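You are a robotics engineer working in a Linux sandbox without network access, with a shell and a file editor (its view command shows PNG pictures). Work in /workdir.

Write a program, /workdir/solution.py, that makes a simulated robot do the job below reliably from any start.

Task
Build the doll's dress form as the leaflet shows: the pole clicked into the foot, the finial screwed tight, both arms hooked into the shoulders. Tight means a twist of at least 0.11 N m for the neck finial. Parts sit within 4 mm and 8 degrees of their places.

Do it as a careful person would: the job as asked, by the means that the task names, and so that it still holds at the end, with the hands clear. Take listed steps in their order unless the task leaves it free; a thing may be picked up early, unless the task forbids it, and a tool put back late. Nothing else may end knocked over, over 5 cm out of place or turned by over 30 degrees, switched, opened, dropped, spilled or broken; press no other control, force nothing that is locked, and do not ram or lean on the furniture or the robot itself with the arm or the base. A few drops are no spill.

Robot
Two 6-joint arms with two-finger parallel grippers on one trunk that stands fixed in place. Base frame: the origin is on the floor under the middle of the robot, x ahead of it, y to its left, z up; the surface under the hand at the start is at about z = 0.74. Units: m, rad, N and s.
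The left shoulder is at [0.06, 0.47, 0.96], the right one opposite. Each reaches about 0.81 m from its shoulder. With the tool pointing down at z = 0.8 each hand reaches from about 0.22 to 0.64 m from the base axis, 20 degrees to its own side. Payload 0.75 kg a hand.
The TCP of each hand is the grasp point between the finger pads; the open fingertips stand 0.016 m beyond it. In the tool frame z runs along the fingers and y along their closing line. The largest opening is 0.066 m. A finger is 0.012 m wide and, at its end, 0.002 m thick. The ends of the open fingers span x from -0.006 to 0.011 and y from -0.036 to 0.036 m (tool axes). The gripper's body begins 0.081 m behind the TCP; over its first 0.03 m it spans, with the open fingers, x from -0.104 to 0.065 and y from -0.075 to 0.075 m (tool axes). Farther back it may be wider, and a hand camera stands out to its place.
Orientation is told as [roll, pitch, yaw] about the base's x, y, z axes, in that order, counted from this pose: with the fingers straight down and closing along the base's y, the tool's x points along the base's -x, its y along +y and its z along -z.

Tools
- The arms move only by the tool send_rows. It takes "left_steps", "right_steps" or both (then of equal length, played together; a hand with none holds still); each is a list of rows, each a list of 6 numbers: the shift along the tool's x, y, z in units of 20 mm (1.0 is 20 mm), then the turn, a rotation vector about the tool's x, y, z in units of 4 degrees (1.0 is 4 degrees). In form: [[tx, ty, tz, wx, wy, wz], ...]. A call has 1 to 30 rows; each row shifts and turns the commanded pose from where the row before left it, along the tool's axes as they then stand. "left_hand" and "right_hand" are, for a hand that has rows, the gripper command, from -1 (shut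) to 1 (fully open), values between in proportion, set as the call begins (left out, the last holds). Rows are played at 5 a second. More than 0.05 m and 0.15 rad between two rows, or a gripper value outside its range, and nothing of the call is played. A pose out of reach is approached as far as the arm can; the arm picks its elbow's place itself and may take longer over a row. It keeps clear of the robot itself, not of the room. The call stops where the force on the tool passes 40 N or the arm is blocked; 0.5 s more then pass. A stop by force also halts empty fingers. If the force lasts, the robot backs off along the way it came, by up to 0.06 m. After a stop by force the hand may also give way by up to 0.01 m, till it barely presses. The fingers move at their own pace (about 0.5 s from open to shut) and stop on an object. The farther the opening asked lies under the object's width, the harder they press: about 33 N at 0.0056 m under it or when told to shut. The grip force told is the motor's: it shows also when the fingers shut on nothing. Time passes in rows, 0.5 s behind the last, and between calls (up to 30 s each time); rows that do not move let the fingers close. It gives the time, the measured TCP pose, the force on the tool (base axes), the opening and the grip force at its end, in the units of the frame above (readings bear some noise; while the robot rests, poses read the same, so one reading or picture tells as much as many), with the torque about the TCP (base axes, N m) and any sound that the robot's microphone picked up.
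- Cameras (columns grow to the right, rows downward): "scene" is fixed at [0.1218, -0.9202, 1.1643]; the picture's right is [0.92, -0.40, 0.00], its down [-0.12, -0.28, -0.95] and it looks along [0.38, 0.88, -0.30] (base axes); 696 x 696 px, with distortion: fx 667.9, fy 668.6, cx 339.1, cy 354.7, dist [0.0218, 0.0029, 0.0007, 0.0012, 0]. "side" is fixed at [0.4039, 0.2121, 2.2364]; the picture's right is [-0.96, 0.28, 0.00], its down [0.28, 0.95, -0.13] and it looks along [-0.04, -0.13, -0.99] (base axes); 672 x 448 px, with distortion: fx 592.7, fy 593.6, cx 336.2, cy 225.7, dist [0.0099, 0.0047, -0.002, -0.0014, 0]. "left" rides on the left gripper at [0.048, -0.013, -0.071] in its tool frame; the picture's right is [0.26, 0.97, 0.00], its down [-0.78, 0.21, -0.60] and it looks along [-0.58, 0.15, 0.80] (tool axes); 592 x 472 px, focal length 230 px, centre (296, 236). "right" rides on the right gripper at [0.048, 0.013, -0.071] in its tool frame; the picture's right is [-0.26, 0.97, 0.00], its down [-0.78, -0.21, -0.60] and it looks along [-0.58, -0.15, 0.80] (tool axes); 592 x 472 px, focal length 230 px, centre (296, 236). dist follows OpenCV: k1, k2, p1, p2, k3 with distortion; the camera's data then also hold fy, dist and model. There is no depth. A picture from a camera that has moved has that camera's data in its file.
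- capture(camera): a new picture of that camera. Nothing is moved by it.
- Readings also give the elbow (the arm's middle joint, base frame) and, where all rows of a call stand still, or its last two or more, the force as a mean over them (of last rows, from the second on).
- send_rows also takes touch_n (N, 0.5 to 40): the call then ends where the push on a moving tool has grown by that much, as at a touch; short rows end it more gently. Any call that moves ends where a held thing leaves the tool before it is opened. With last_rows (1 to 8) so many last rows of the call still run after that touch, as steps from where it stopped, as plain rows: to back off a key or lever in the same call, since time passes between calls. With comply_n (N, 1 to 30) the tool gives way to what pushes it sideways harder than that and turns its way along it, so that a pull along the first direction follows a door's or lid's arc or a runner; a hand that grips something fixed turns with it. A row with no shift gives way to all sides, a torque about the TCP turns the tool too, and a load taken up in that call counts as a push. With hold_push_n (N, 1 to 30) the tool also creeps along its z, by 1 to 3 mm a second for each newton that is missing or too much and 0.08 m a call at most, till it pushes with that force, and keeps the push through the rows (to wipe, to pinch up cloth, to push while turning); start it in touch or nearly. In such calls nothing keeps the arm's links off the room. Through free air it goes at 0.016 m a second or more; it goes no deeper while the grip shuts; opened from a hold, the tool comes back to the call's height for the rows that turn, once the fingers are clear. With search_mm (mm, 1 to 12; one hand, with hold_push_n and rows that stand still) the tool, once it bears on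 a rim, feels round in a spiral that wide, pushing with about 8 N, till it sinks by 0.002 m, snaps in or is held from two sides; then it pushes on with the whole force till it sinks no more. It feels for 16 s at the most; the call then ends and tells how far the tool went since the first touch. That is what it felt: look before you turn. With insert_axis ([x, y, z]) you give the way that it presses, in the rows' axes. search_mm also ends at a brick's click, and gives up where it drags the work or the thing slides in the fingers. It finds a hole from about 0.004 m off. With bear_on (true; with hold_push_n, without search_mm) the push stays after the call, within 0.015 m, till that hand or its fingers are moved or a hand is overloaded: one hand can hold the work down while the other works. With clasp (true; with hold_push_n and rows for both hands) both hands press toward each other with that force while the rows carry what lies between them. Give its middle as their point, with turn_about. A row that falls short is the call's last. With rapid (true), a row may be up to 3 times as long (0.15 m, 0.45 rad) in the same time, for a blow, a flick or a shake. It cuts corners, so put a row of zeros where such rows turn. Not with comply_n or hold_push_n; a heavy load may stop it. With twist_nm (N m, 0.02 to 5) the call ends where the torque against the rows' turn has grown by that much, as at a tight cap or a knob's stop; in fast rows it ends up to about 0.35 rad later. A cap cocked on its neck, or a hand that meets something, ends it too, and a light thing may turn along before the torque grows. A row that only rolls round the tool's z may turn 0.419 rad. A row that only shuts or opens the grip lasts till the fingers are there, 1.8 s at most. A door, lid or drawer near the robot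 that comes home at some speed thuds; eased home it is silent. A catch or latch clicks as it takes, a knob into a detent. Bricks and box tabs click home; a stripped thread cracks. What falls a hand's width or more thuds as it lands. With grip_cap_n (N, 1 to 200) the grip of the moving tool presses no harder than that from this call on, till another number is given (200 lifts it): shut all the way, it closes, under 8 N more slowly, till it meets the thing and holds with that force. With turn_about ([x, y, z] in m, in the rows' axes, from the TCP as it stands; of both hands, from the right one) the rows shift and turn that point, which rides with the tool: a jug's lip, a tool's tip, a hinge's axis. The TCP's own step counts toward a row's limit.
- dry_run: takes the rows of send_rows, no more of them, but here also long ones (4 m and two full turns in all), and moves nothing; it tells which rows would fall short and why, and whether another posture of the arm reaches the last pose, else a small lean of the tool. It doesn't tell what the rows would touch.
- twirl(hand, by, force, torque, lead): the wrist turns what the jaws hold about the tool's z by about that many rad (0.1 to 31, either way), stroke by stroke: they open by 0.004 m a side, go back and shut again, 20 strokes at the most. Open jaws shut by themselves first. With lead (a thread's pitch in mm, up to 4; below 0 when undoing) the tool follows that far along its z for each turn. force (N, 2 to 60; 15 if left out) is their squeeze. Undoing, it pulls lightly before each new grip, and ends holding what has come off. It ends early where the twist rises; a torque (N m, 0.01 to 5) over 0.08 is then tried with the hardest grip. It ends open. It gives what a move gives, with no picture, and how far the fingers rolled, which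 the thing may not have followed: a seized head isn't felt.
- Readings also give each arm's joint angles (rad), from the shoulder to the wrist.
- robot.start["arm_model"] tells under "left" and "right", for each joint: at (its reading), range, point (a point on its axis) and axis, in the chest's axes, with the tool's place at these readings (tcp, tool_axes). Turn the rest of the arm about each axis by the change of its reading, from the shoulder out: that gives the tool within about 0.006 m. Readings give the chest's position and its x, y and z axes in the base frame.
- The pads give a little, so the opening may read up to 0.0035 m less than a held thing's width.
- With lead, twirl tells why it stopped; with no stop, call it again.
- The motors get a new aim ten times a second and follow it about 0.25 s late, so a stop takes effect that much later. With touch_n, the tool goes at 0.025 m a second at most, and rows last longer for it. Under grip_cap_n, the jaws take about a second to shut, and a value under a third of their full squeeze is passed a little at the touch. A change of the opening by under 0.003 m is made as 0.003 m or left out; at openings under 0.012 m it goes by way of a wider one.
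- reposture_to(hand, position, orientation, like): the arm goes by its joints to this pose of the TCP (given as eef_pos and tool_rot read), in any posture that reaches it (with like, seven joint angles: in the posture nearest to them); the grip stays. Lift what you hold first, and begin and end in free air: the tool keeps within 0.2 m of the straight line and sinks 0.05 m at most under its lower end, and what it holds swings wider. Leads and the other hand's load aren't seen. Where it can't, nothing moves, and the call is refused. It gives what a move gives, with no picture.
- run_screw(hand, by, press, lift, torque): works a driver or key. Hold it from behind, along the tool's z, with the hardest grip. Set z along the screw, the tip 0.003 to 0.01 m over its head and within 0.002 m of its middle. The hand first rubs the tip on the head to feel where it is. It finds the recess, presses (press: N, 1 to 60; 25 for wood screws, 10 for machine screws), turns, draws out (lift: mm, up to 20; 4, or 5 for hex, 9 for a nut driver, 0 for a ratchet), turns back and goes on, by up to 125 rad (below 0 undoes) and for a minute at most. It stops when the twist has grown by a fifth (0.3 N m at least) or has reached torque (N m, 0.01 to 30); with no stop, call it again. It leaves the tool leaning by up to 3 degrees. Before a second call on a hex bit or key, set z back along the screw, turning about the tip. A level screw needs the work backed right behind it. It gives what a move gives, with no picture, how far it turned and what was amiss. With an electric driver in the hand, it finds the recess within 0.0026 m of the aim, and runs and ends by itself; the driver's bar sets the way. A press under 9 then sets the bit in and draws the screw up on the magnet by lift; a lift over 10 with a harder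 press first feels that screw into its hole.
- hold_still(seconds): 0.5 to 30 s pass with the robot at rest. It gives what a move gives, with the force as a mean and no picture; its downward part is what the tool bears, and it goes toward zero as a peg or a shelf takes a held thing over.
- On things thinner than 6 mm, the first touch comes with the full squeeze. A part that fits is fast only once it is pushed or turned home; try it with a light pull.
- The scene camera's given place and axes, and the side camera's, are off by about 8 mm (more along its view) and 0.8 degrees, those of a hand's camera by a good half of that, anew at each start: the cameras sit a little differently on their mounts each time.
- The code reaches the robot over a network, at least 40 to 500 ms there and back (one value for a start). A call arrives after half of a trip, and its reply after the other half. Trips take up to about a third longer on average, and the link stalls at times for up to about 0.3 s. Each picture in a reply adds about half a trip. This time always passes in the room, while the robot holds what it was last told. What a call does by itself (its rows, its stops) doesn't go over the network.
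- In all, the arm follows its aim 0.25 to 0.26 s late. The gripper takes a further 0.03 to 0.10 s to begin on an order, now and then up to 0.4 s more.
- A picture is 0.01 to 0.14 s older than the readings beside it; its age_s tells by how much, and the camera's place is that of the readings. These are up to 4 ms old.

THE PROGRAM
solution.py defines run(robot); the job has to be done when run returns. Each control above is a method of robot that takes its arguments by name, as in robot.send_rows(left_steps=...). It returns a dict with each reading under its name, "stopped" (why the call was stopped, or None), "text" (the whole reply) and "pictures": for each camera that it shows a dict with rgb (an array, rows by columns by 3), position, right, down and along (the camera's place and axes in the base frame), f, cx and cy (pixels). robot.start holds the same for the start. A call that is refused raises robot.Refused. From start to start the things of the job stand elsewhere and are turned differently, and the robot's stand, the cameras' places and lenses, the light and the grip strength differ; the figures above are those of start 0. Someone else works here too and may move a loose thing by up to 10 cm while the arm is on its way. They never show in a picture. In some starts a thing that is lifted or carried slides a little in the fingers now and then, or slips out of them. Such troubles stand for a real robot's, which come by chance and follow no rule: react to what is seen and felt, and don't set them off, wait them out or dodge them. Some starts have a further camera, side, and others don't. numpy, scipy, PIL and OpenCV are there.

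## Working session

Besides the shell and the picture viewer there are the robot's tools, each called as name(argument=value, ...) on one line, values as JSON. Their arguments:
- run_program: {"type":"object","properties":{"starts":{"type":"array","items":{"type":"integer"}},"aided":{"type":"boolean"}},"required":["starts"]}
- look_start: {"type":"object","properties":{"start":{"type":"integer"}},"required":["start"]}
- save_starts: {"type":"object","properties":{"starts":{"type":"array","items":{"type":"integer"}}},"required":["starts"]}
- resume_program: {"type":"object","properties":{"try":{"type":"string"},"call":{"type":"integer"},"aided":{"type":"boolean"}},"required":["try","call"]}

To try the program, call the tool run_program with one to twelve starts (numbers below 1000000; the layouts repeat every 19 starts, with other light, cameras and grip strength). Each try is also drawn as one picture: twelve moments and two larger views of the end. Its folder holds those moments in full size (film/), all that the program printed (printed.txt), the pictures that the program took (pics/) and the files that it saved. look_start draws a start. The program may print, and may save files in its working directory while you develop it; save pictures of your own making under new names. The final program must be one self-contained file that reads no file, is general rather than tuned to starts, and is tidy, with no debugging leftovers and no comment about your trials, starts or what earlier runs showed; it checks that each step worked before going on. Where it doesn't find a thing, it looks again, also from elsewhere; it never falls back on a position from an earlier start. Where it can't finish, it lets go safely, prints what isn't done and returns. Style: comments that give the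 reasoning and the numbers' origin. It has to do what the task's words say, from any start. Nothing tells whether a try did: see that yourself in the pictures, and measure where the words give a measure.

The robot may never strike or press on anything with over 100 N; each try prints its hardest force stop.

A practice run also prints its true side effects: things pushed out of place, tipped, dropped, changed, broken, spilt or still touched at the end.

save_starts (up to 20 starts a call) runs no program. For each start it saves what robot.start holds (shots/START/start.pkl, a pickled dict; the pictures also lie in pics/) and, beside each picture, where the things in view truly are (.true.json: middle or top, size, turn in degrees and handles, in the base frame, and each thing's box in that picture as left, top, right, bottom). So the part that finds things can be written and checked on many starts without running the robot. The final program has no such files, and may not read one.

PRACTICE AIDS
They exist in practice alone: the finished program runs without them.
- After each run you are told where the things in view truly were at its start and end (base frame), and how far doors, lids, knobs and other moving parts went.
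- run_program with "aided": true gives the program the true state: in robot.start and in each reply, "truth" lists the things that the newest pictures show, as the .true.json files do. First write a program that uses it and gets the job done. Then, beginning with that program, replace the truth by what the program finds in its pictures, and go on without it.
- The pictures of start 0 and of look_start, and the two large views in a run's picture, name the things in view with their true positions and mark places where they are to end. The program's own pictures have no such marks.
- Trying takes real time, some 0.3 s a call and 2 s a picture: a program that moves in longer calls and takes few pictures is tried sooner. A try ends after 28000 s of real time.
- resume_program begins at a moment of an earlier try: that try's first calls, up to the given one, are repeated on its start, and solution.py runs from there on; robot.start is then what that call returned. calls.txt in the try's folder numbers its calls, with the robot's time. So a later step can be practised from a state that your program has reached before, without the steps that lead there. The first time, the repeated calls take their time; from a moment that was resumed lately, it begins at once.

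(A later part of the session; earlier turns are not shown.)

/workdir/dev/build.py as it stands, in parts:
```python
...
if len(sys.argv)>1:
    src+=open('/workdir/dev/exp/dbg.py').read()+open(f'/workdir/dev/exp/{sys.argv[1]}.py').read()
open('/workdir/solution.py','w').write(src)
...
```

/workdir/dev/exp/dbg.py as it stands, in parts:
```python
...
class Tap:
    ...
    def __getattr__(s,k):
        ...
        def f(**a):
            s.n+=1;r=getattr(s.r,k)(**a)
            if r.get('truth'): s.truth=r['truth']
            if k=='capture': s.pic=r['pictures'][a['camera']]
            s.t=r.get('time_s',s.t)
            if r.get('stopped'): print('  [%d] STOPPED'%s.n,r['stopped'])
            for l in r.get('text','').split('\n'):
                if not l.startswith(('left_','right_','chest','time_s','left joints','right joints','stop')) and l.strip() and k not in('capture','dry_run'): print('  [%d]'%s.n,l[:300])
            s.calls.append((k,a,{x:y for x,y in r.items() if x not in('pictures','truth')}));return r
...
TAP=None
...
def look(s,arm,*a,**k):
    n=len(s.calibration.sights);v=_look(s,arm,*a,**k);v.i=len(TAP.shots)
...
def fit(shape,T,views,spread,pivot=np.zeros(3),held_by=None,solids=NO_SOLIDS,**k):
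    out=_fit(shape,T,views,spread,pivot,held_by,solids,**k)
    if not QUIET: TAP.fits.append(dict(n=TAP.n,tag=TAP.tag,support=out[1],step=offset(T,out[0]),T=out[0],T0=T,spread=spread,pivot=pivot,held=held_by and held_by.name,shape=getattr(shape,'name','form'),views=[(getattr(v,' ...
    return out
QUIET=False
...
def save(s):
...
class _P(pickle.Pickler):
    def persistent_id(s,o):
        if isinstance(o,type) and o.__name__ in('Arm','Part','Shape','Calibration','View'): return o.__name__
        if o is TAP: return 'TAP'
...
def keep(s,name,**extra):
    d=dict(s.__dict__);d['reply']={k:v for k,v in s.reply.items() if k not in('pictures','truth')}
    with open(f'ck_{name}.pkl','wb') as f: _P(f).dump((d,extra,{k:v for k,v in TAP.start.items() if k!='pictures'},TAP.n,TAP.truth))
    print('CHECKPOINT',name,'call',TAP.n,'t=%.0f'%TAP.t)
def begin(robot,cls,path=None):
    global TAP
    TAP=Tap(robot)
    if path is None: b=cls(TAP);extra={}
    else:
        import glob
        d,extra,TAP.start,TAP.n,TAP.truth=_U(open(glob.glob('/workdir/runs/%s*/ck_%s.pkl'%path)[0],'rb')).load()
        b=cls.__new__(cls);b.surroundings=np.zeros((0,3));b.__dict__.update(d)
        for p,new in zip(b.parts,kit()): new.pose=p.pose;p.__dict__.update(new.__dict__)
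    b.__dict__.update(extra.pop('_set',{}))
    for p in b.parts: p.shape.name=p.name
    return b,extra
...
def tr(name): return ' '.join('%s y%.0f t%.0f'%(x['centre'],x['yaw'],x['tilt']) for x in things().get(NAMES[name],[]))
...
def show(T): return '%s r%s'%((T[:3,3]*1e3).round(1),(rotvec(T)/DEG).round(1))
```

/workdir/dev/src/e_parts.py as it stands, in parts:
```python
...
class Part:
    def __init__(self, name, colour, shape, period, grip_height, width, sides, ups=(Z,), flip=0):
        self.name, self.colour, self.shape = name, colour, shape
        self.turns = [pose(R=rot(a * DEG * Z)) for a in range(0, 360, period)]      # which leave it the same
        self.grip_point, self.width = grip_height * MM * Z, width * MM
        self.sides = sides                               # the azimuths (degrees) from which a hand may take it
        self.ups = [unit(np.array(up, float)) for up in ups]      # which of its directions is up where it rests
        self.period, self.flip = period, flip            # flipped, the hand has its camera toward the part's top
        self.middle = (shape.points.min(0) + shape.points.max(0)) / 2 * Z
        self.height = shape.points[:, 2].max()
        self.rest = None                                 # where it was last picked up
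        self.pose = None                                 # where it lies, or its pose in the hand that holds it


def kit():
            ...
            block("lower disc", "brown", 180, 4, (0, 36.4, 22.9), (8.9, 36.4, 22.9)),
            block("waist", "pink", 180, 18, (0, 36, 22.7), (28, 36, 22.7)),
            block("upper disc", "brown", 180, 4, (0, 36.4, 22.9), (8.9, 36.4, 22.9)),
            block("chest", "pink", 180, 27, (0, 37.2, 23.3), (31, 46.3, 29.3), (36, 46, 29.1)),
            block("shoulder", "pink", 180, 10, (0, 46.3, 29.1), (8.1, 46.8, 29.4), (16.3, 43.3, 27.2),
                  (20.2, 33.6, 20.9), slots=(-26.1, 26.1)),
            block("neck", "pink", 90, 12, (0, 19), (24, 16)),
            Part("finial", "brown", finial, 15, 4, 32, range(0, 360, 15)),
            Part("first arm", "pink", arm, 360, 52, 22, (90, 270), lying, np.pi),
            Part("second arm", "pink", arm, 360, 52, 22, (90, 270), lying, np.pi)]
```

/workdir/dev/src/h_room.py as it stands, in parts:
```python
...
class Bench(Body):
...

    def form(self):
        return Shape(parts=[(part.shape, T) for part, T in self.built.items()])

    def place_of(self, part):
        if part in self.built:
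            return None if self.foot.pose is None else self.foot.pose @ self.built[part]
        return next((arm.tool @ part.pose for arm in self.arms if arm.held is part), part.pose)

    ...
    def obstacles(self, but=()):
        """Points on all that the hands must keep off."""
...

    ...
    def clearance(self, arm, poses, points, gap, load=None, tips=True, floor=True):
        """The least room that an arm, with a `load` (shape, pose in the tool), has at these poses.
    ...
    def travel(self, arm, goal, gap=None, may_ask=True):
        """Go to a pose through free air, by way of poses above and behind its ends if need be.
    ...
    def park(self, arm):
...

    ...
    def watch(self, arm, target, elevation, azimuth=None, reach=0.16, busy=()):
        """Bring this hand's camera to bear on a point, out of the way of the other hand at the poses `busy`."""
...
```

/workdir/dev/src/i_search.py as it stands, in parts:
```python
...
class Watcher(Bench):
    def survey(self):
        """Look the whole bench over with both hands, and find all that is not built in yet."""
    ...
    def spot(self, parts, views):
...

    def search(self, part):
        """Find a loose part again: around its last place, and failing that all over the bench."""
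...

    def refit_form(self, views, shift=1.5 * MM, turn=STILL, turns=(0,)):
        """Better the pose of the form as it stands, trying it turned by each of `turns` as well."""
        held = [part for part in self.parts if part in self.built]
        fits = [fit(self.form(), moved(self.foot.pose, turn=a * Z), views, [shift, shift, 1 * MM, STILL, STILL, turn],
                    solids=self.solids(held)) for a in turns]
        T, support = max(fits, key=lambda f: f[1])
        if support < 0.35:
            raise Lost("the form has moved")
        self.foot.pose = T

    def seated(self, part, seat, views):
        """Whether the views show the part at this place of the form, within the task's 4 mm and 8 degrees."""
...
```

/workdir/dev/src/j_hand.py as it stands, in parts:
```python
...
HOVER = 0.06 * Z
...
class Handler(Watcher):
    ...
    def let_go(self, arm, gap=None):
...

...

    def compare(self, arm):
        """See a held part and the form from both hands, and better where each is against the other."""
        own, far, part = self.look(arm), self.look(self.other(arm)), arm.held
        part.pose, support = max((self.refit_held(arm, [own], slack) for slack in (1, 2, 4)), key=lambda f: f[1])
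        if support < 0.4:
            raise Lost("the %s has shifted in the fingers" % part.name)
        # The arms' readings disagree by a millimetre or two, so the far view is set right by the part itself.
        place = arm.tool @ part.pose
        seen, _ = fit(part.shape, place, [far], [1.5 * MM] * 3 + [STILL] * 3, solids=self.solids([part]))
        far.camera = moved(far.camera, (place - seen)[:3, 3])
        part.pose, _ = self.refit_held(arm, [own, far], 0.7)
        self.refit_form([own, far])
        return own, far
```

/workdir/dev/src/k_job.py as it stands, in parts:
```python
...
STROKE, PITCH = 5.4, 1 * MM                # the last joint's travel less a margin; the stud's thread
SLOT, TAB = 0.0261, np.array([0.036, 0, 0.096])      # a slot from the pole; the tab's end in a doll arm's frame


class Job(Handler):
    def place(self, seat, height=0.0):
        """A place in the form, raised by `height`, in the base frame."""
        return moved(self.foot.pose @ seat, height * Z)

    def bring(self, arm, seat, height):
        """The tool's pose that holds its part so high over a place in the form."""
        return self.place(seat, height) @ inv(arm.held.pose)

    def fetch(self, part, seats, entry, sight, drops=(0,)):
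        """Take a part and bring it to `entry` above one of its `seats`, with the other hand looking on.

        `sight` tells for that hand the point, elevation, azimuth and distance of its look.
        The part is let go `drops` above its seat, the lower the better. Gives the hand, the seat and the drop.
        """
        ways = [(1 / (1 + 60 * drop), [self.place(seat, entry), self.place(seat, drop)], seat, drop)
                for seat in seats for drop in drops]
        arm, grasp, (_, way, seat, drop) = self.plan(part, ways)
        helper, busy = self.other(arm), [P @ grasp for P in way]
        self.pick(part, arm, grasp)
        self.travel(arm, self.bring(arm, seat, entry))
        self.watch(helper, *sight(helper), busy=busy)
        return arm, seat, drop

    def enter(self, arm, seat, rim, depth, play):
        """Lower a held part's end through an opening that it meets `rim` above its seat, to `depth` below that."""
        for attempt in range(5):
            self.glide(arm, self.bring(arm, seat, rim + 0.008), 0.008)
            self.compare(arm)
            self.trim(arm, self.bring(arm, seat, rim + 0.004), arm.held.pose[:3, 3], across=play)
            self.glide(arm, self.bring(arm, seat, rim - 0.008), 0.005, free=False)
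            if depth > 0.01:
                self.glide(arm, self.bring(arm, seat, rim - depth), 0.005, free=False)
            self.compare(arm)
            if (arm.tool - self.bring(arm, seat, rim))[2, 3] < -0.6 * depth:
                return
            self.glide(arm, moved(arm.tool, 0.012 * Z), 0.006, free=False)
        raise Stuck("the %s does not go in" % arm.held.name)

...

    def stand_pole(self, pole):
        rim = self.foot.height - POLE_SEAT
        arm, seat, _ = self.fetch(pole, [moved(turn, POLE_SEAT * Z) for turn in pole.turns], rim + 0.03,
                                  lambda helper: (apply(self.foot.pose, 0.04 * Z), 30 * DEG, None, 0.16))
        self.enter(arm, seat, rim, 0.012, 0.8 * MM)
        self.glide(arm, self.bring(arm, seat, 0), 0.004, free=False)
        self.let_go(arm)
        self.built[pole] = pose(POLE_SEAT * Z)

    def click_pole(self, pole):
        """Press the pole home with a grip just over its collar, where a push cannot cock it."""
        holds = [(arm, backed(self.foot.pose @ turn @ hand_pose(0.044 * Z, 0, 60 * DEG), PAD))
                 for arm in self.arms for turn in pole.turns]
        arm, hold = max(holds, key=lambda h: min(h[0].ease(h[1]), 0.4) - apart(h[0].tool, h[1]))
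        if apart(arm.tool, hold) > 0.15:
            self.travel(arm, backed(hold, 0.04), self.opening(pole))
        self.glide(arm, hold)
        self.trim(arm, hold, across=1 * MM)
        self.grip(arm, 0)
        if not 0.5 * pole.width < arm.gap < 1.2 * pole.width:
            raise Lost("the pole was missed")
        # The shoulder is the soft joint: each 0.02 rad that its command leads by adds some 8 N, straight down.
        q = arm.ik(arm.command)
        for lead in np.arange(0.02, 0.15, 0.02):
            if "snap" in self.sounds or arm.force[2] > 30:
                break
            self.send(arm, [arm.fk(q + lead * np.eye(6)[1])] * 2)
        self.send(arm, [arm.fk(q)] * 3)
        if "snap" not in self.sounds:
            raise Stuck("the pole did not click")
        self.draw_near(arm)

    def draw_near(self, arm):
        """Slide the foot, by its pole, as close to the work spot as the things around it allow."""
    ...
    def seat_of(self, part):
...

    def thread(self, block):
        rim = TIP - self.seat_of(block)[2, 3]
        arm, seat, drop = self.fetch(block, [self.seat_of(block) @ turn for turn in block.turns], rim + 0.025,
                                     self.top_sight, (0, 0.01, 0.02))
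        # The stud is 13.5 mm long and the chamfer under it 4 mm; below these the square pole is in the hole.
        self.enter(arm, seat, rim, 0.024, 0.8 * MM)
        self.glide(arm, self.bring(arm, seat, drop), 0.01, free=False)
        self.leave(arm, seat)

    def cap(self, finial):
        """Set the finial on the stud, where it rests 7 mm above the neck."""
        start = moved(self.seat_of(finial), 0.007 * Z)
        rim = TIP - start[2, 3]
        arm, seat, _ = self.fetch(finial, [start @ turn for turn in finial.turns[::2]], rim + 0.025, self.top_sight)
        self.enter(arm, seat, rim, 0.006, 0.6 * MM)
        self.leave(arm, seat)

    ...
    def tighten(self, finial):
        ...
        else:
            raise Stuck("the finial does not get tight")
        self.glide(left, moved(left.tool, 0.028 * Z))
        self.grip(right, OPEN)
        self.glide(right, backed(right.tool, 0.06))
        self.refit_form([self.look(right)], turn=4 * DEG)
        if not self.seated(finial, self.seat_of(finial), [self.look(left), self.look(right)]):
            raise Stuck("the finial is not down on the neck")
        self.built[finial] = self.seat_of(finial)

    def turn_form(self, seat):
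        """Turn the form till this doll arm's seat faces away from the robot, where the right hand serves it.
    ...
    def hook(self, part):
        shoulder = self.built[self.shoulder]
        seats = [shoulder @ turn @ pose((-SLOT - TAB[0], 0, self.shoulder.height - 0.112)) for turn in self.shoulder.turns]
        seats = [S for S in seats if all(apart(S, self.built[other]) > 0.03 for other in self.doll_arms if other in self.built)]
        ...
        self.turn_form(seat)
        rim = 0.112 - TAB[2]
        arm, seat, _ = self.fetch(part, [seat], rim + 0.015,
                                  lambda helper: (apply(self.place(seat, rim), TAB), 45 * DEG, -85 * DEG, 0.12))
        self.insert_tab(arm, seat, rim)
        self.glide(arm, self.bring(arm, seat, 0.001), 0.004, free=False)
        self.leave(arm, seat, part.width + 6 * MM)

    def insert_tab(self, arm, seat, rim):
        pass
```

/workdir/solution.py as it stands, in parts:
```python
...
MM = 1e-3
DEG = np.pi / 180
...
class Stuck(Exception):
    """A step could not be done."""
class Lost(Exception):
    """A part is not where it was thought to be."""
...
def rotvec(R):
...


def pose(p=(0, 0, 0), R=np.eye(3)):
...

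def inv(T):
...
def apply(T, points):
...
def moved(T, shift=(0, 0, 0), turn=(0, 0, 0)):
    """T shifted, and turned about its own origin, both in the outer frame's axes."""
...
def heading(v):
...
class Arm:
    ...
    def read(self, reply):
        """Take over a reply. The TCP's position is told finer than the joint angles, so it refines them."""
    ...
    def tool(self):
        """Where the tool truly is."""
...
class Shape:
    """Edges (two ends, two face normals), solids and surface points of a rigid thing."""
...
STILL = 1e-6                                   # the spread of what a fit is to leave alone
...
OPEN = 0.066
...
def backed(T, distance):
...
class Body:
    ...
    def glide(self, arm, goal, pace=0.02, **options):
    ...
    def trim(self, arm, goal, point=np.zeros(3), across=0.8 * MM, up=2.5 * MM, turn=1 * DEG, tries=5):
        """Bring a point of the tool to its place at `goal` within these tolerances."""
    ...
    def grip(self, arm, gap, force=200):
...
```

```bash
cd /workdir/dev; python3 - <<'E'
s=open('src/k_job.py').read()
a=s.index('    def enter');b=s.index('    def stand_pole')
s=s[:a]+'''    def enter(self, arm, rim, depth, play, datum=None):
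        """Lower a held part over or into what it meets at `rim` above its seat, till it is `depth` past that.

        `play` is how well it has to be aimed, and `datum` the part of the form that counts, if not all of it.
        """
        part = arm.held
        for aside in ASIDE:
            self.glide(arm, self.bring(arm, rim + 0.007), 0.008)
            self.compare(arm, datum)
            shift = play * self.place(part.seat)[:3, :2] @ aside
            self.trim(arm, moved(self.bring(arm, rim + 0.004), shift), apply(part.pose, part.end), play, tries=7)
            for past in sorted({4 * MM, depth}):         # a miss shows after 4 mm, before it presses hard
                self.glide(arm, moved(self.bring(arm, rim - past - 0.005), shift), 0.005, free=False)
                if datum:                                # a hook's lever would hide a miss from the readings
                    self.compare(arm, datum)
                if apply(inv(self.place(part.seat)) @ arm.tool @ part.pose, part.end)[2] - part.end[2] > rim - past:
                    break
            else:
                return
            self.glide(arm, moved(arm.tool, 0.008 * Z), 0.006, free=False)
        raise Stuck("the %s does not go in" % part.name)

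    def leave(self, arm, gap=None):
        """Let a part go, draw back and see that it sits."""
        part = arm.held
        self.let_go(arm, gap)
        self.glide(arm, backed(arm.tool, 0.06), 0.015)
        if not self.seated(part, part.seat, [self.look(hand) for hand in self.arms]):
            raise Lost("the %s is not in its place" % part.name)
        self.built[part] = part.seat

'''+s[b:]
s=s.replace("def bring(self, arm, seat, height):\n        \"\"\"The tool's pose that holds its part so high over a place in the form.\"\"\"\n        return self.place(seat, height)","def bring(self, arm, height):\n        \"\"\"The tool's pose that holds its part so high over that part's seat.\"\"\"\n        return self.place(arm.held.seat, height)")
s=s.replace("self.bring(arm, seat, ","self.bring(arm, ").replace("self.leave(arm, seat","self.leave(arm").replace("arm, seat, _ = self.fetch","arm, _ = self.fetch").replace("arm, seat, drop = self.fetch","arm, drop = self.fetch")
s=s.replace("(_, way, seat, drop) = ","(_, way, part.seat, drop) = ").replace("return arm, seat, drop","return arm, drop").replace("Gives the hand, the seat and the drop.","Gives the hand and that drop.")
s=s.replace("self.enter(arm, seat, rim, 0.012, 0.8 * MM)","self.enter(arm, rim, 0.008, 0.7 * MM)").replace("self.enter(arm, seat, rim, 0.024, 0.8 * MM)","self.enter(arm, rim, 0.02, 0.8 * MM)").replace("self.enter(arm, seat, rim, 0.006, 0.6 * MM)","self.enter(arm, rim, 0.004, 0.6 * MM)")
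s=s.replace("rests 7 mm above","rests 6 mm above").replace("self.seat_of(finial), 0.007 * Z","self.seat_of(finial), 0.006 * Z")
s=s.replace("        self.insert_tab(arm, seat, rim)\n","        self.enter(arm, rim, 0.004, 0.4 * MM, self.shoulder)\n")
s=s.replace("SLOT, TAB = 0.0261, np.array([0.036, 0, 0.096])      # a slot from the pole; the tab's end in a doll arm's frame\n","SLOT, STRAP = 0.0261, 0.112                # a slot from the pole; the hook's underside in a doll arm's frame\nASIDE = [(0, 0), (0, 0), (0, 2), (0, -2), (2, 0), (-2, 0), (0, 0)]      # after two misses the aim is varied\n")
s=s.replace("pose((-SLOT - TAB[0], 0, self.shoulder.height - 0.112))","pose((-SLOT - part.end[0], 0, self.shoulder.height - STRAP))").replace("rim = 0.112 - TAB[2]","rim = STRAP - part.end[2]").replace("rim), TAB)","rim), part.end)")
s=s.replace("        self.draw_near(arm)\n","        self.fast.add(pole)\n        self.draw_near(arm)\n")
s=s.replace("        self.built[finial] = self.seat_of(finial)\n","        self.built[finial] = self.seat_of(finial)\n        self.fast.add(finial)\n")
a=s.index('    def insert_tab')
s=s[:a]+'''    def steps_left(self):
        """What is still to do, in the leaflet's order."""
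        steps = ([(self.stand_pole, self.pole, self.built), (self.click_pole, self.pole, self.fast)]
                 + [(self.thread, block, self.built) for block in self.blocks]
                 + [(self.cap, self.finial, self.built), (self.tighten, self.finial, self.fast)]
                 + [(self.hook, part, self.built) for part in self.doll_arms])
        return [(step, part) for step, part, done in steps if part not in done]

    def free_hands(self):
        """Put back what is held, open the fingers and draw both hands away."""
        for arm in sorted(self.arms, key=lambda arm: -arm.tool[2, 3]):
            with contextlib.suppress(Stuck):
                if arm.held:
                    goal = arm.held.rest @ inv(arm.held.pose)
                    self.travel(arm, moved(goal, HOVER))
                    self.glide(arm, goal, 0.01, free=False)
                    self.let_go(arm)
                self.grip(arm, min(OPEN, arm.gap + 0.02))
                if self.clearance(arm, [arm.tool], self.obstacles(), arm.gap) < 0.03:
                    self.glide(arm, backed(arm.tool, 0.05), 0.015)
        for arm in self.arms:
            with contextlib.suppress(Stuck):
                self.park(arm)

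    def take_stock(self):
        """See where the form stands, and which of its loose parts truly sit in it."""
        if self.pole not in self.built:
            return self.search(self.foot)
        views = []
        for arm in self.arms:                            # from further off than anyone would move the form
            self.watch(arm, apply(self.foot.pose, 0.13 * Z), 25 * DEG, reach=0.28)
            views.append(self.look(arm))
        top = max(self.built, key=self.parts.index)
        doubtful = [part for part in (top, *self.doll_arms) if part in self.built and part not in self.fast]
        for part in doubtful:
            part.seat = self.built.pop(part)
        try:
            self.refit_form(views, 4 * MM, 4 * DEG, np.array([0, -12, 12]) * DEG)
        except Lost:
            self.find_form(views)
        for part in doubtful + [part for _, part in self.steps_left()[len(doubtful):][:1]]:
            if part.seat is not None and part not in self.built and self.seated(part, part.seat, views):
                self.built[part] = part.seat

    def find_form(self, views):
        before = self.foot.pose
        self.spot([self.foot], views)
        self.foot.pose, found = before, self.foot.pose
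        if found is None:
            raise Stuck("the form is nowhere to be seen")
        self.foot.pose = pose(found[:3, 3], before[:3, :3])
        self.refit_form(views, 3 * MM, 5 * DEG, np.array([0, -12, 12, -24, 24, -36, 36]) * DEG)

    def build(self):
        self.survey()
        for _ in range(10):
            try:
                if self.foot.pose is None:
                    self.search(self.foot)
                while self.steps_left():
                    step, part = self.steps_left()[0]
                    if part not in self.built and (part.pose is None or part is self.doubted):
                        self.search(part)
                    self.doubted = part
                    step(part)
                    self.doubted = None
                self.free_hands()
                self.take_stock()
                if not self.steps_left():
                    return
            except Stuck as trouble:
                print("Trouble: %s." % trouble)
                self.free_hands()
                self.take_stock()


def run(robot):
    job = Job(robot)
    try:
        job.build()
    except (Stuck, robot.Refused) as trouble:
        print("Giving up: %s." % trouble)
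    job.free_hands()
    for step, part in job.steps_left():
        print("Not done: %s (%s)." % (step.__name__.replace("_", " "), part.name))
'''
s=s.replace("class Job(Handler):\n","class Job(Handler):\n    def __init__(self, robot):\n        super().__init__(robot)\n        self.fast = set()                                # the pole once it has clicked, the finial once it is tight\n        self.doubted = None                              # the part of a step that did not end well\n\n")
open('src/k_job.py','w').write(s)
s=open('src/e_parts.py').read()
s=s.replace("ups=(Z,), flip=0):","ups=(Z,), flip=0, end=(0, 0, 0)):").replace("lying, np.pi)","lying, np.pi, (36, 0, 96))")
s=s.replace("        self.rest = None ","        self.end = np.array(end) * MM                    # its point that goes in first\n        self.seat = None                                 # where it is to go, in the foot's frame\n        self.rest = None ")
open('src/e_parts.py','w').write(s)
s=open('src/j_hand.py').read()
s=s.replace("def compare(self, arm):","def compare(self, arm, datum=None):").replace("        self.refit_form([own, far])\n        return own, far\n","        self.refit_form([own, far], turn=2 * DEG if datum else STILL, datum=datum)\n")
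open('src/j_hand.py','w').write(s)
s=open('src/i_search.py').read()
a=s.index('    def refit_form');b=s.index('        T, support = max(fits')
s=s[:a]+'''    def refit_form(self, views, shift=1.5 * MM, turn=STILL, turns=(0,), datum=None):
        """Better the pose of the form, by all of it or by one part, trying it turned by each of `turns`."""
        parts = [datum] if datum else list(self.built)
        shape = Shape(parts=[(part.shape, self.built[part]) for part in parts])
        fits = [fit(shape, moved(self.foot.pose, turn=a * Z), views, [shift, shift, 1 * MM, STILL, STILL, turn],
                    solids=self.solids(parts)) for a in turns]
'''+s[b:]
open('src/i_search.py','w').write(s)
s=open('src/h_room.py').read()
a=s.index('    def form(self)');b=s.index('    def place_of');s=s[:a]+s[b:]
open('src/h_room.py','w').write(s)

s=open('exp/dbg.py').read()
s=s.replace("in('Arm','Part','Shape','Calibration','View')","in('Arm','Part','Shape','Calibration','View','Furnishing')")
s=s.replace("b=cls.__new__(cls);b.surroundings=np.zeros((0,3));","b=cls.__new__(cls);")
s=s.replace("new.pose=p.pose;","new.pose,new.seat,new.rest=p.pose,getattr(p,'seat',None),getattr(p,'rest',None);")
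s=s.replace("    if not QUIET: TAP","    if not QUIET and sys._getframe(2).f_code.co_name!='<listcomp>' or not QUIET and sys._getframe(1).f_code.co_name!='fit_resting': TAP")
s=s.replace("    print('CHECKPOINT',name,'call',TAP.n,'t=%.0f'%TAP.t)","    print('CK',name,TAP.n,'t=%.0f'%TAP.t)")
s=s.replace("glob.glob('/workdir/runs/%s*/ck_%s.pkl'%path)","glob.glob('/workdir/runs/%s*/ck_%s.pkl'%path if '_' not in path[0] else '/workdir/runs/%s/ck_%s.pkl'%path)")
s=s.replace("'left joints','right joints','stop')) and","'left joints','right joints','stop','the commanded')) and")
s+='''
def say(*a):
    t=' '.join(map(str,a));open('dbg.txt','a').write('[%d %.0f] %s\\n'%(TAP.n,TAP.t,t))
def spy(cls,name,after=None,before=None):
    f=getattr(cls,name)
    @functools.wraps(f)
    def g(s,*a,**k):
        if before: before(s,*a,**k)
        r=f(s,*a,**k)
        if after: after(s,r,*a,**k)
        return r
    setattr(cls,name,g)
def rel(b,arm):
    p=arm.held;T=inv(b.place(p.seat))@arm.tool@p.pose
    return '%s r%s'%((apply(T,p.end)-p.end)*1e3,rotvec(T)/DEG)
def instrument():
    def tag(n):
        def f(s,p): TAP.tag=p.name;say('==',n,p.name)
        return f
    def done(n):
        def f(s,r,p):
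            s.doubted=None;keep(s,n+'_'+p.name.split()[0]);say('done',TAP.truth and tr(p.name),'| foot',TAP.truth and tr('foot'),show(s.foot.pose))
        return f
    for n in('stand_pole','click_pole','thread','cap','tighten','hook'): spy(Job,n,done(n),tag(n))
    spy(Job,'plan',lambda s,r,p,w:say('plan',r[0].name,'tilt %.0f'%(np.arccos(-r[1][2,2])/DEG),'az %.0f %.0f'%(heading((p.pose@r[1])[:3,2])/DEG,heading((r[2][1][0]@r[1])[:3,2])/DEG),'drop',r[2][3]))
    spy(Job,'pick',lambda s,r,p,a,g:say('picked gap %.1f'%(a.gap*1e3)))
    spy(Job,'compare',lambda s,r,a,*x:say('compare',rel(s,a),'sup',np.round([f['support']*100 for f in TAP.fits[-6:]]),'F',a.force))
    spy(Job,'trim',lambda s,r,a,*x,**k:a.held and say('trim',r,rel(s,a)))
    spy(Job,'leave',None,lambda s,a,*x:say('leave',rel(s,a),'F',a.force))
    spy(Job,'seated',lambda s,r,p,*x:say('seated',p.name,r,'%.2f'%TAP.fits[-1]['support'],TAP.fits[-1]['step']*1e3))
    spy(Job,'twist',lambda s,r:say('twist',r))
    spy(Job,'stroke',lambda s,r,*a,**k:say('stroke',r,'q6 %.2f'%s.left.q[5],'tq',s.reply['left_torque'][2],'gap',s.left.gap))
    spy(Job,'turn_form',lambda s,r,*a:say('turned',show(s.foot.pose),TAP.truth and tr('shoulder'),TAP.truth and tr('foot')))
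    spy(Job,'search',lambda s,r,p:say('search',p.name,show(p.pose),TAP.truth and tr(p.name)))
    spy(Job,'survey',lambda s,r:say('survey missing',[p.name for p in s.parts if p.pose is None],len(s.calibration.sights)))
    spy(Job,'free_hands',None,lambda s:say('free_hands',traceback.format_exc(-2)[-400:] if sys.exc_info()[0] else ''))
def dev(robot,path=None,fix=None):
    instrument();b,_=begin(robot,Job,path)
    try:
        if path: b.survey=lambda:b.__dict__.pop('survey')
        if fix: fix(b)
        b.build();b.free_hands()
    except BaseException: say(traceback.format_exc());traceback.print_exc(-2,file=sys.stdout)
    print('left:',[p.name for _,p in b.steps_left()]);save(b)
'''
s=s.replace("    print('CK',name,TAP.n,'t=%.0f'%TAP.t)","    say('CK',name)")
s=s.replace("if r.get('stopped'): print('  [%d] STOPPED'%s.n,r['stopped'])","if r.get('stopped'): say('STOPPED',r['stopped'])").replace("print('  [%d]'%s.n,l[:300])","say(l[:300])")
s=s.replace("d=dict(s.__dict__);","d=dict(s.__dict__);d.pop('survey',0);")
open('exp/dbg.py','w').write(s)
E
echo 'def run(robot): dev(robot)' > exp/full.py; python3 build.py full; python3 -m pyflakes ../solution.py 2>&1 | head; cat exp/dbg.py | sed -n 1,35p | cut -c1-220
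```

```text
python3.13: No module named pyflakes
# ---- dev only
import pickle,os,sys,time,traceback,copy
np.set_printoptions(precision=1,suppress=True,linewidth=200)
class Tap:
    def __init__(s,robot): s.r=robot;s.start=robot.start;s.Refused=robot.Refused;s.n=0;s.calls=[];s.truth=robot.start.get('truth');s.t=0;s.tag='';s.pic=None;s.moves=[];s.shots=[];s.fits=[]
    def __getattr__(s,k):
        if k.startswith('_'): raise AttributeError(k)
        def f(**a):
            s.n+=1;r=getattr(s.r,k)(**a)
            if r.get('truth'): s.truth=r['truth']
            if k=='capture': s.pic=r['pictures'][a['camera']]
            s.t=r.get('time_s',s.t)
            if r.get('stopped'): say('STOPPED',r['stopped'])
            for l in r.get('text','').split('\n'):
                if not l.startswith(('left_','right_','chest','time_s','left joints','right joints','stop','the commanded')) and l.strip() and k not in('capture','dry_run'): say(l[:300])
            s.calls.append((k,a,{x:y for x,y in r.items() if x not in('pictures','truth')}));return r
        return f
TAP=None
_follow,_look,_fit=Body.follow,Body.look,fit
def follow(s,arm,path,**k):
    q0=arm.q.copy();d,f=arm.droop.copy(),arm.friction.copy();ok=_follow(s,arm,path,**k)
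    TAP.moves.append(dict(n=TAP.n,arm=arm.name,q0=q0,q=arm.q.copy(),goal=path[-1]-arm.bias,droop=d,friction=f,force=arm.force,k=k,rows=len(path),gap=arm.gap,tag=TAP.tag,e=offset(arm.fk(path[-1]),arm.tool)));return ok
def look(s,arm,*a,**k):
    n=len(s.calibration.sights);v=_look(s,arm,*a,**k);v.i=len(TAP.shots)
    TAP.shots.append(dict(TAP.pic,cam=arm.name,tag=TAP.tag,T=v.camera,grid=len(s.calibration.sights)>n,q={a.name:a.q.copy() for a in s.arms},tool={a.name:a.tool for a in s.arms},gap={a.name:a.gap for a in s.arms},mount=a
def fit(shape,T,views,spread,pivot=np.zeros(3),held_by=None,solids=NO_SOLIDS,**k):
    out=_fit(shape,T,views,spread,pivot,held_by,solids,**k)
    if not QUIET and sys._getframe(2).f_code.co_name!='<listcomp>' or not QUIET and sys._getframe(1).f_code.co_name!='fit_resting': TAP.fits.append(dict(n=TAP.n,tag=TAP.tag,support=out[1],step=offset(T,out[0]),T=out[0],T
    return out
QUIET=False
Body.follow,Body.look=follow,look
def scene(tag='',cam='scene'):
    TAP.capture(camera=cam);TAP.shots.append(dict(TAP.pic,cam=cam,tag=tag,truth=TAP.truth,n=TAP.n))
```

```bash
cd /workdir/dev && ls -la . src exp && wc -l src/* && cat build.py
```

```text
.:
total 364
drwxr-xr-x 5 agent agent  4096 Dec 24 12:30 .
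drwxr-xr-x 7 agent agent  4096 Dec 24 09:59 ..
drwxr-xr-x 2 agent agent  4096 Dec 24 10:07 __pycache__
-rw-r--r-- 1 agent agent   826 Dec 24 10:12 an1.py
-rw-r--r-- 1 agent agent   607 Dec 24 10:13 an2.py
-rw-r--r-- 1 agent agent   646 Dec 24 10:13 an3.py
-rw-r--r-- 1 agent agent  1010 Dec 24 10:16 an4.py
-rw-r--r-- 1 agent agent   510 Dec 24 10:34 an5.py
-rw-r--r-- 1 agent agent   870 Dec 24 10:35 an6.py
-rw-r--r-- 1 agent agent   836 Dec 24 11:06 an7.py
-rw-r--r-- 1 agent agent   371 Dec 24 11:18 an8.py
-rw-r--r-- 1 agent agent  2334 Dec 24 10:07 bot.py
-rw-r--r-- 1 agent agent   335 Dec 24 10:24 build.py
-rw-r--r-- 1 agent agent 77040 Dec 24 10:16 cal1.pkl
-rw-r--r-- 1 agent agent  1918 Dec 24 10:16 cal1.py
-rw-r--r-- 1 agent agent  1445 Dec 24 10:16 cal2.py
-rw-r--r-- 1 agent agent  2029 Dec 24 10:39 carve.py
-rw-r--r-- 1 agent agent  1386 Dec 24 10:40 col.py
-rw-r--r-- 1 agent agent  4844 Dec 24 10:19 dims.py
-rw-r--r-- 1 agent agent  4730 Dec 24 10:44 dims2.py
drwxr-xr-x 2 agent agent  4096 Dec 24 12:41 exp
-rw-r--r-- 1 agent agent  2361 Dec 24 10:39 fing.py
-rw-r--r-- 1 agent agent  1034 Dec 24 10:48 fv.py
-rw-r--r-- 1 agent agent  1982 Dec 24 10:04 grid0.py
-rw-r--r-- 1 agent agent  4137 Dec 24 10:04 gridfit.py
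-rw-r--r-- 1 agent agent  1700 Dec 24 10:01 kin.py
-rw-r--r-- 1 agent agent 79950 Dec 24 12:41 lib.py
-rw-r--r-- 1 agent agent   642 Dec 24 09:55 mont.py
-rw-r--r-- 1 agent agent   754 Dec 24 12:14 off.py
-rw-r--r-- 1 agent agent   964 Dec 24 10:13 plot.py
-rw-r--r-- 1 agent agent  3351 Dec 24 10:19 shapes0.py
drwxr-xr-x 2 agent agent  4096 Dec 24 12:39 src
-rw-r--r-- 1 agent agent   987 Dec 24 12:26 sv.py
-rw-r--r-- 1 agent agent   634 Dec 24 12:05 t1.py
-rw-r--r-- 1 agent agent   815 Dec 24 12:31 t10.py
-rw-r--r-- 1 agent agent  1117 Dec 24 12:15 t2.py
-rw-r--r-- 1 agent agent  1014 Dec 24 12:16 t3.py
-rw-r--r-- 1 agent agent  2328 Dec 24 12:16 t4.py
-rw-r--r-- 1 agent agent   855 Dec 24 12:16 t5.py
-rw-r--r-- 1 agent agent   669 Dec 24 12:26 t6.py
-rw-r--r-- 1 agent agent   228 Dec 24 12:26 t7.py
-rw-r--r-- 1 agent agent  2977 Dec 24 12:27 t8.py
-rw-r--r-- 1 agent agent   956 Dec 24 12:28 t9.py
-rw-r--r-- 1 agent agent 17115 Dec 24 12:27 true025.pkl
-rw-r--r-- 1 agent agent   853 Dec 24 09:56 truths.py
-rw-r--r-- 1 agent agent  1037 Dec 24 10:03 view.py
-rw-r--r-- 1 agent agent  1784 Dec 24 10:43 vz.py

exp:
total 52
drwxr-xr-x 2 agent agent 4096 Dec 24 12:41 .
drwxr-xr-x 5 agent agent 4096 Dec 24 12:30 ..
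-rw-r--r-- 1 agent agent 8011 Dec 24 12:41 dbg.py
-rw-r--r-- 1 agent agent 2832 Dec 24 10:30 e1.py
-rw-r--r-- 1 agent agent 1101 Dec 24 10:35 e2.py
-rw-r--r-- 1 agent agent 2651 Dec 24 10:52 e3.py
-rw-r--r-- 1 agent agent 1503 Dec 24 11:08 e4.py
-rw-r--r-- 1 agent agent 2443 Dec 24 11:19 e5.py
-rw-r--r-- 1 agent agent 1135 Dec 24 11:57 e6.py
-rw-r--r-- 1 agent agent 2098 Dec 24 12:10 e7.py
-rw-r--r-- 1 agent agent  628 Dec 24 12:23 e8.py
-rw-r--r-- 1 agent agent   27 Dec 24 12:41 full.py

src:
total 116
drwxr-xr-x 2 agent agent  4096 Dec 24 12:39 .
drwxr-xr-x 5 agent agent  4096 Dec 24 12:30 ..
-rw-r--r-- 1 agent agent  2091 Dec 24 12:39 a_head.py
-rw-r--r-- 1 agent agent  5136 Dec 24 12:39 b_arm.py
-rw-r--r-- 1 agent agent  8422 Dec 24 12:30 c_grid.py
-rw-r--r-- 1 agent agent  5601 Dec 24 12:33 d_shape.py
-rw-r--r-- 1 agent agent  4035 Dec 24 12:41 e_parts.py
-rw-r--r-- 1 agent agent  9053 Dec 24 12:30 f_vision.py
-rw-r--r-- 1 agent agent  6481 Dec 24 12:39 f_wchart.py
-rw-r--r-- 1 agent agent  6455 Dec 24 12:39 g_move.py
-rw-r--r-- 1 agent agent  6537 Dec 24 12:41 h_room.py
-rw-r--r-- 1 agent agent  4337 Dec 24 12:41 i_search.py
-rw-r--r-- 1 agent agent  4851 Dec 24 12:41 j_hand.py
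-rw-r--r-- 1 agent agent 16951 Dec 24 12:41 k_job.py
   88 src/a_head.py
  112 src/b_arm.py
  160 src/c_grid.py
  108 src/d_shape.py
   57 src/e_parts.py
  157 src/f_vision.py
  120 src/f_wchart.py
  137 src/g_move.py
  123 src/h_room.py
   83 src/i_search.py
   90 src/j_hand.py
  333 src/k_job.py
 1568 total
import glob,sys
src=''.join(open(f).read() for f in sorted(glob.glob('/workdir/dev/src/*.py')))
open('/workdir/dev/lib.py','w').write(src)
if len(sys.argv)>1:
    src+=open('/workdir/dev/exp/dbg.py').read()+open(f'/workdir/dev/exp/{sys.argv[1]}.py').read()
open('/workdir/solution.py','w').write(src)
compile(src,'solution.py','exec')
```

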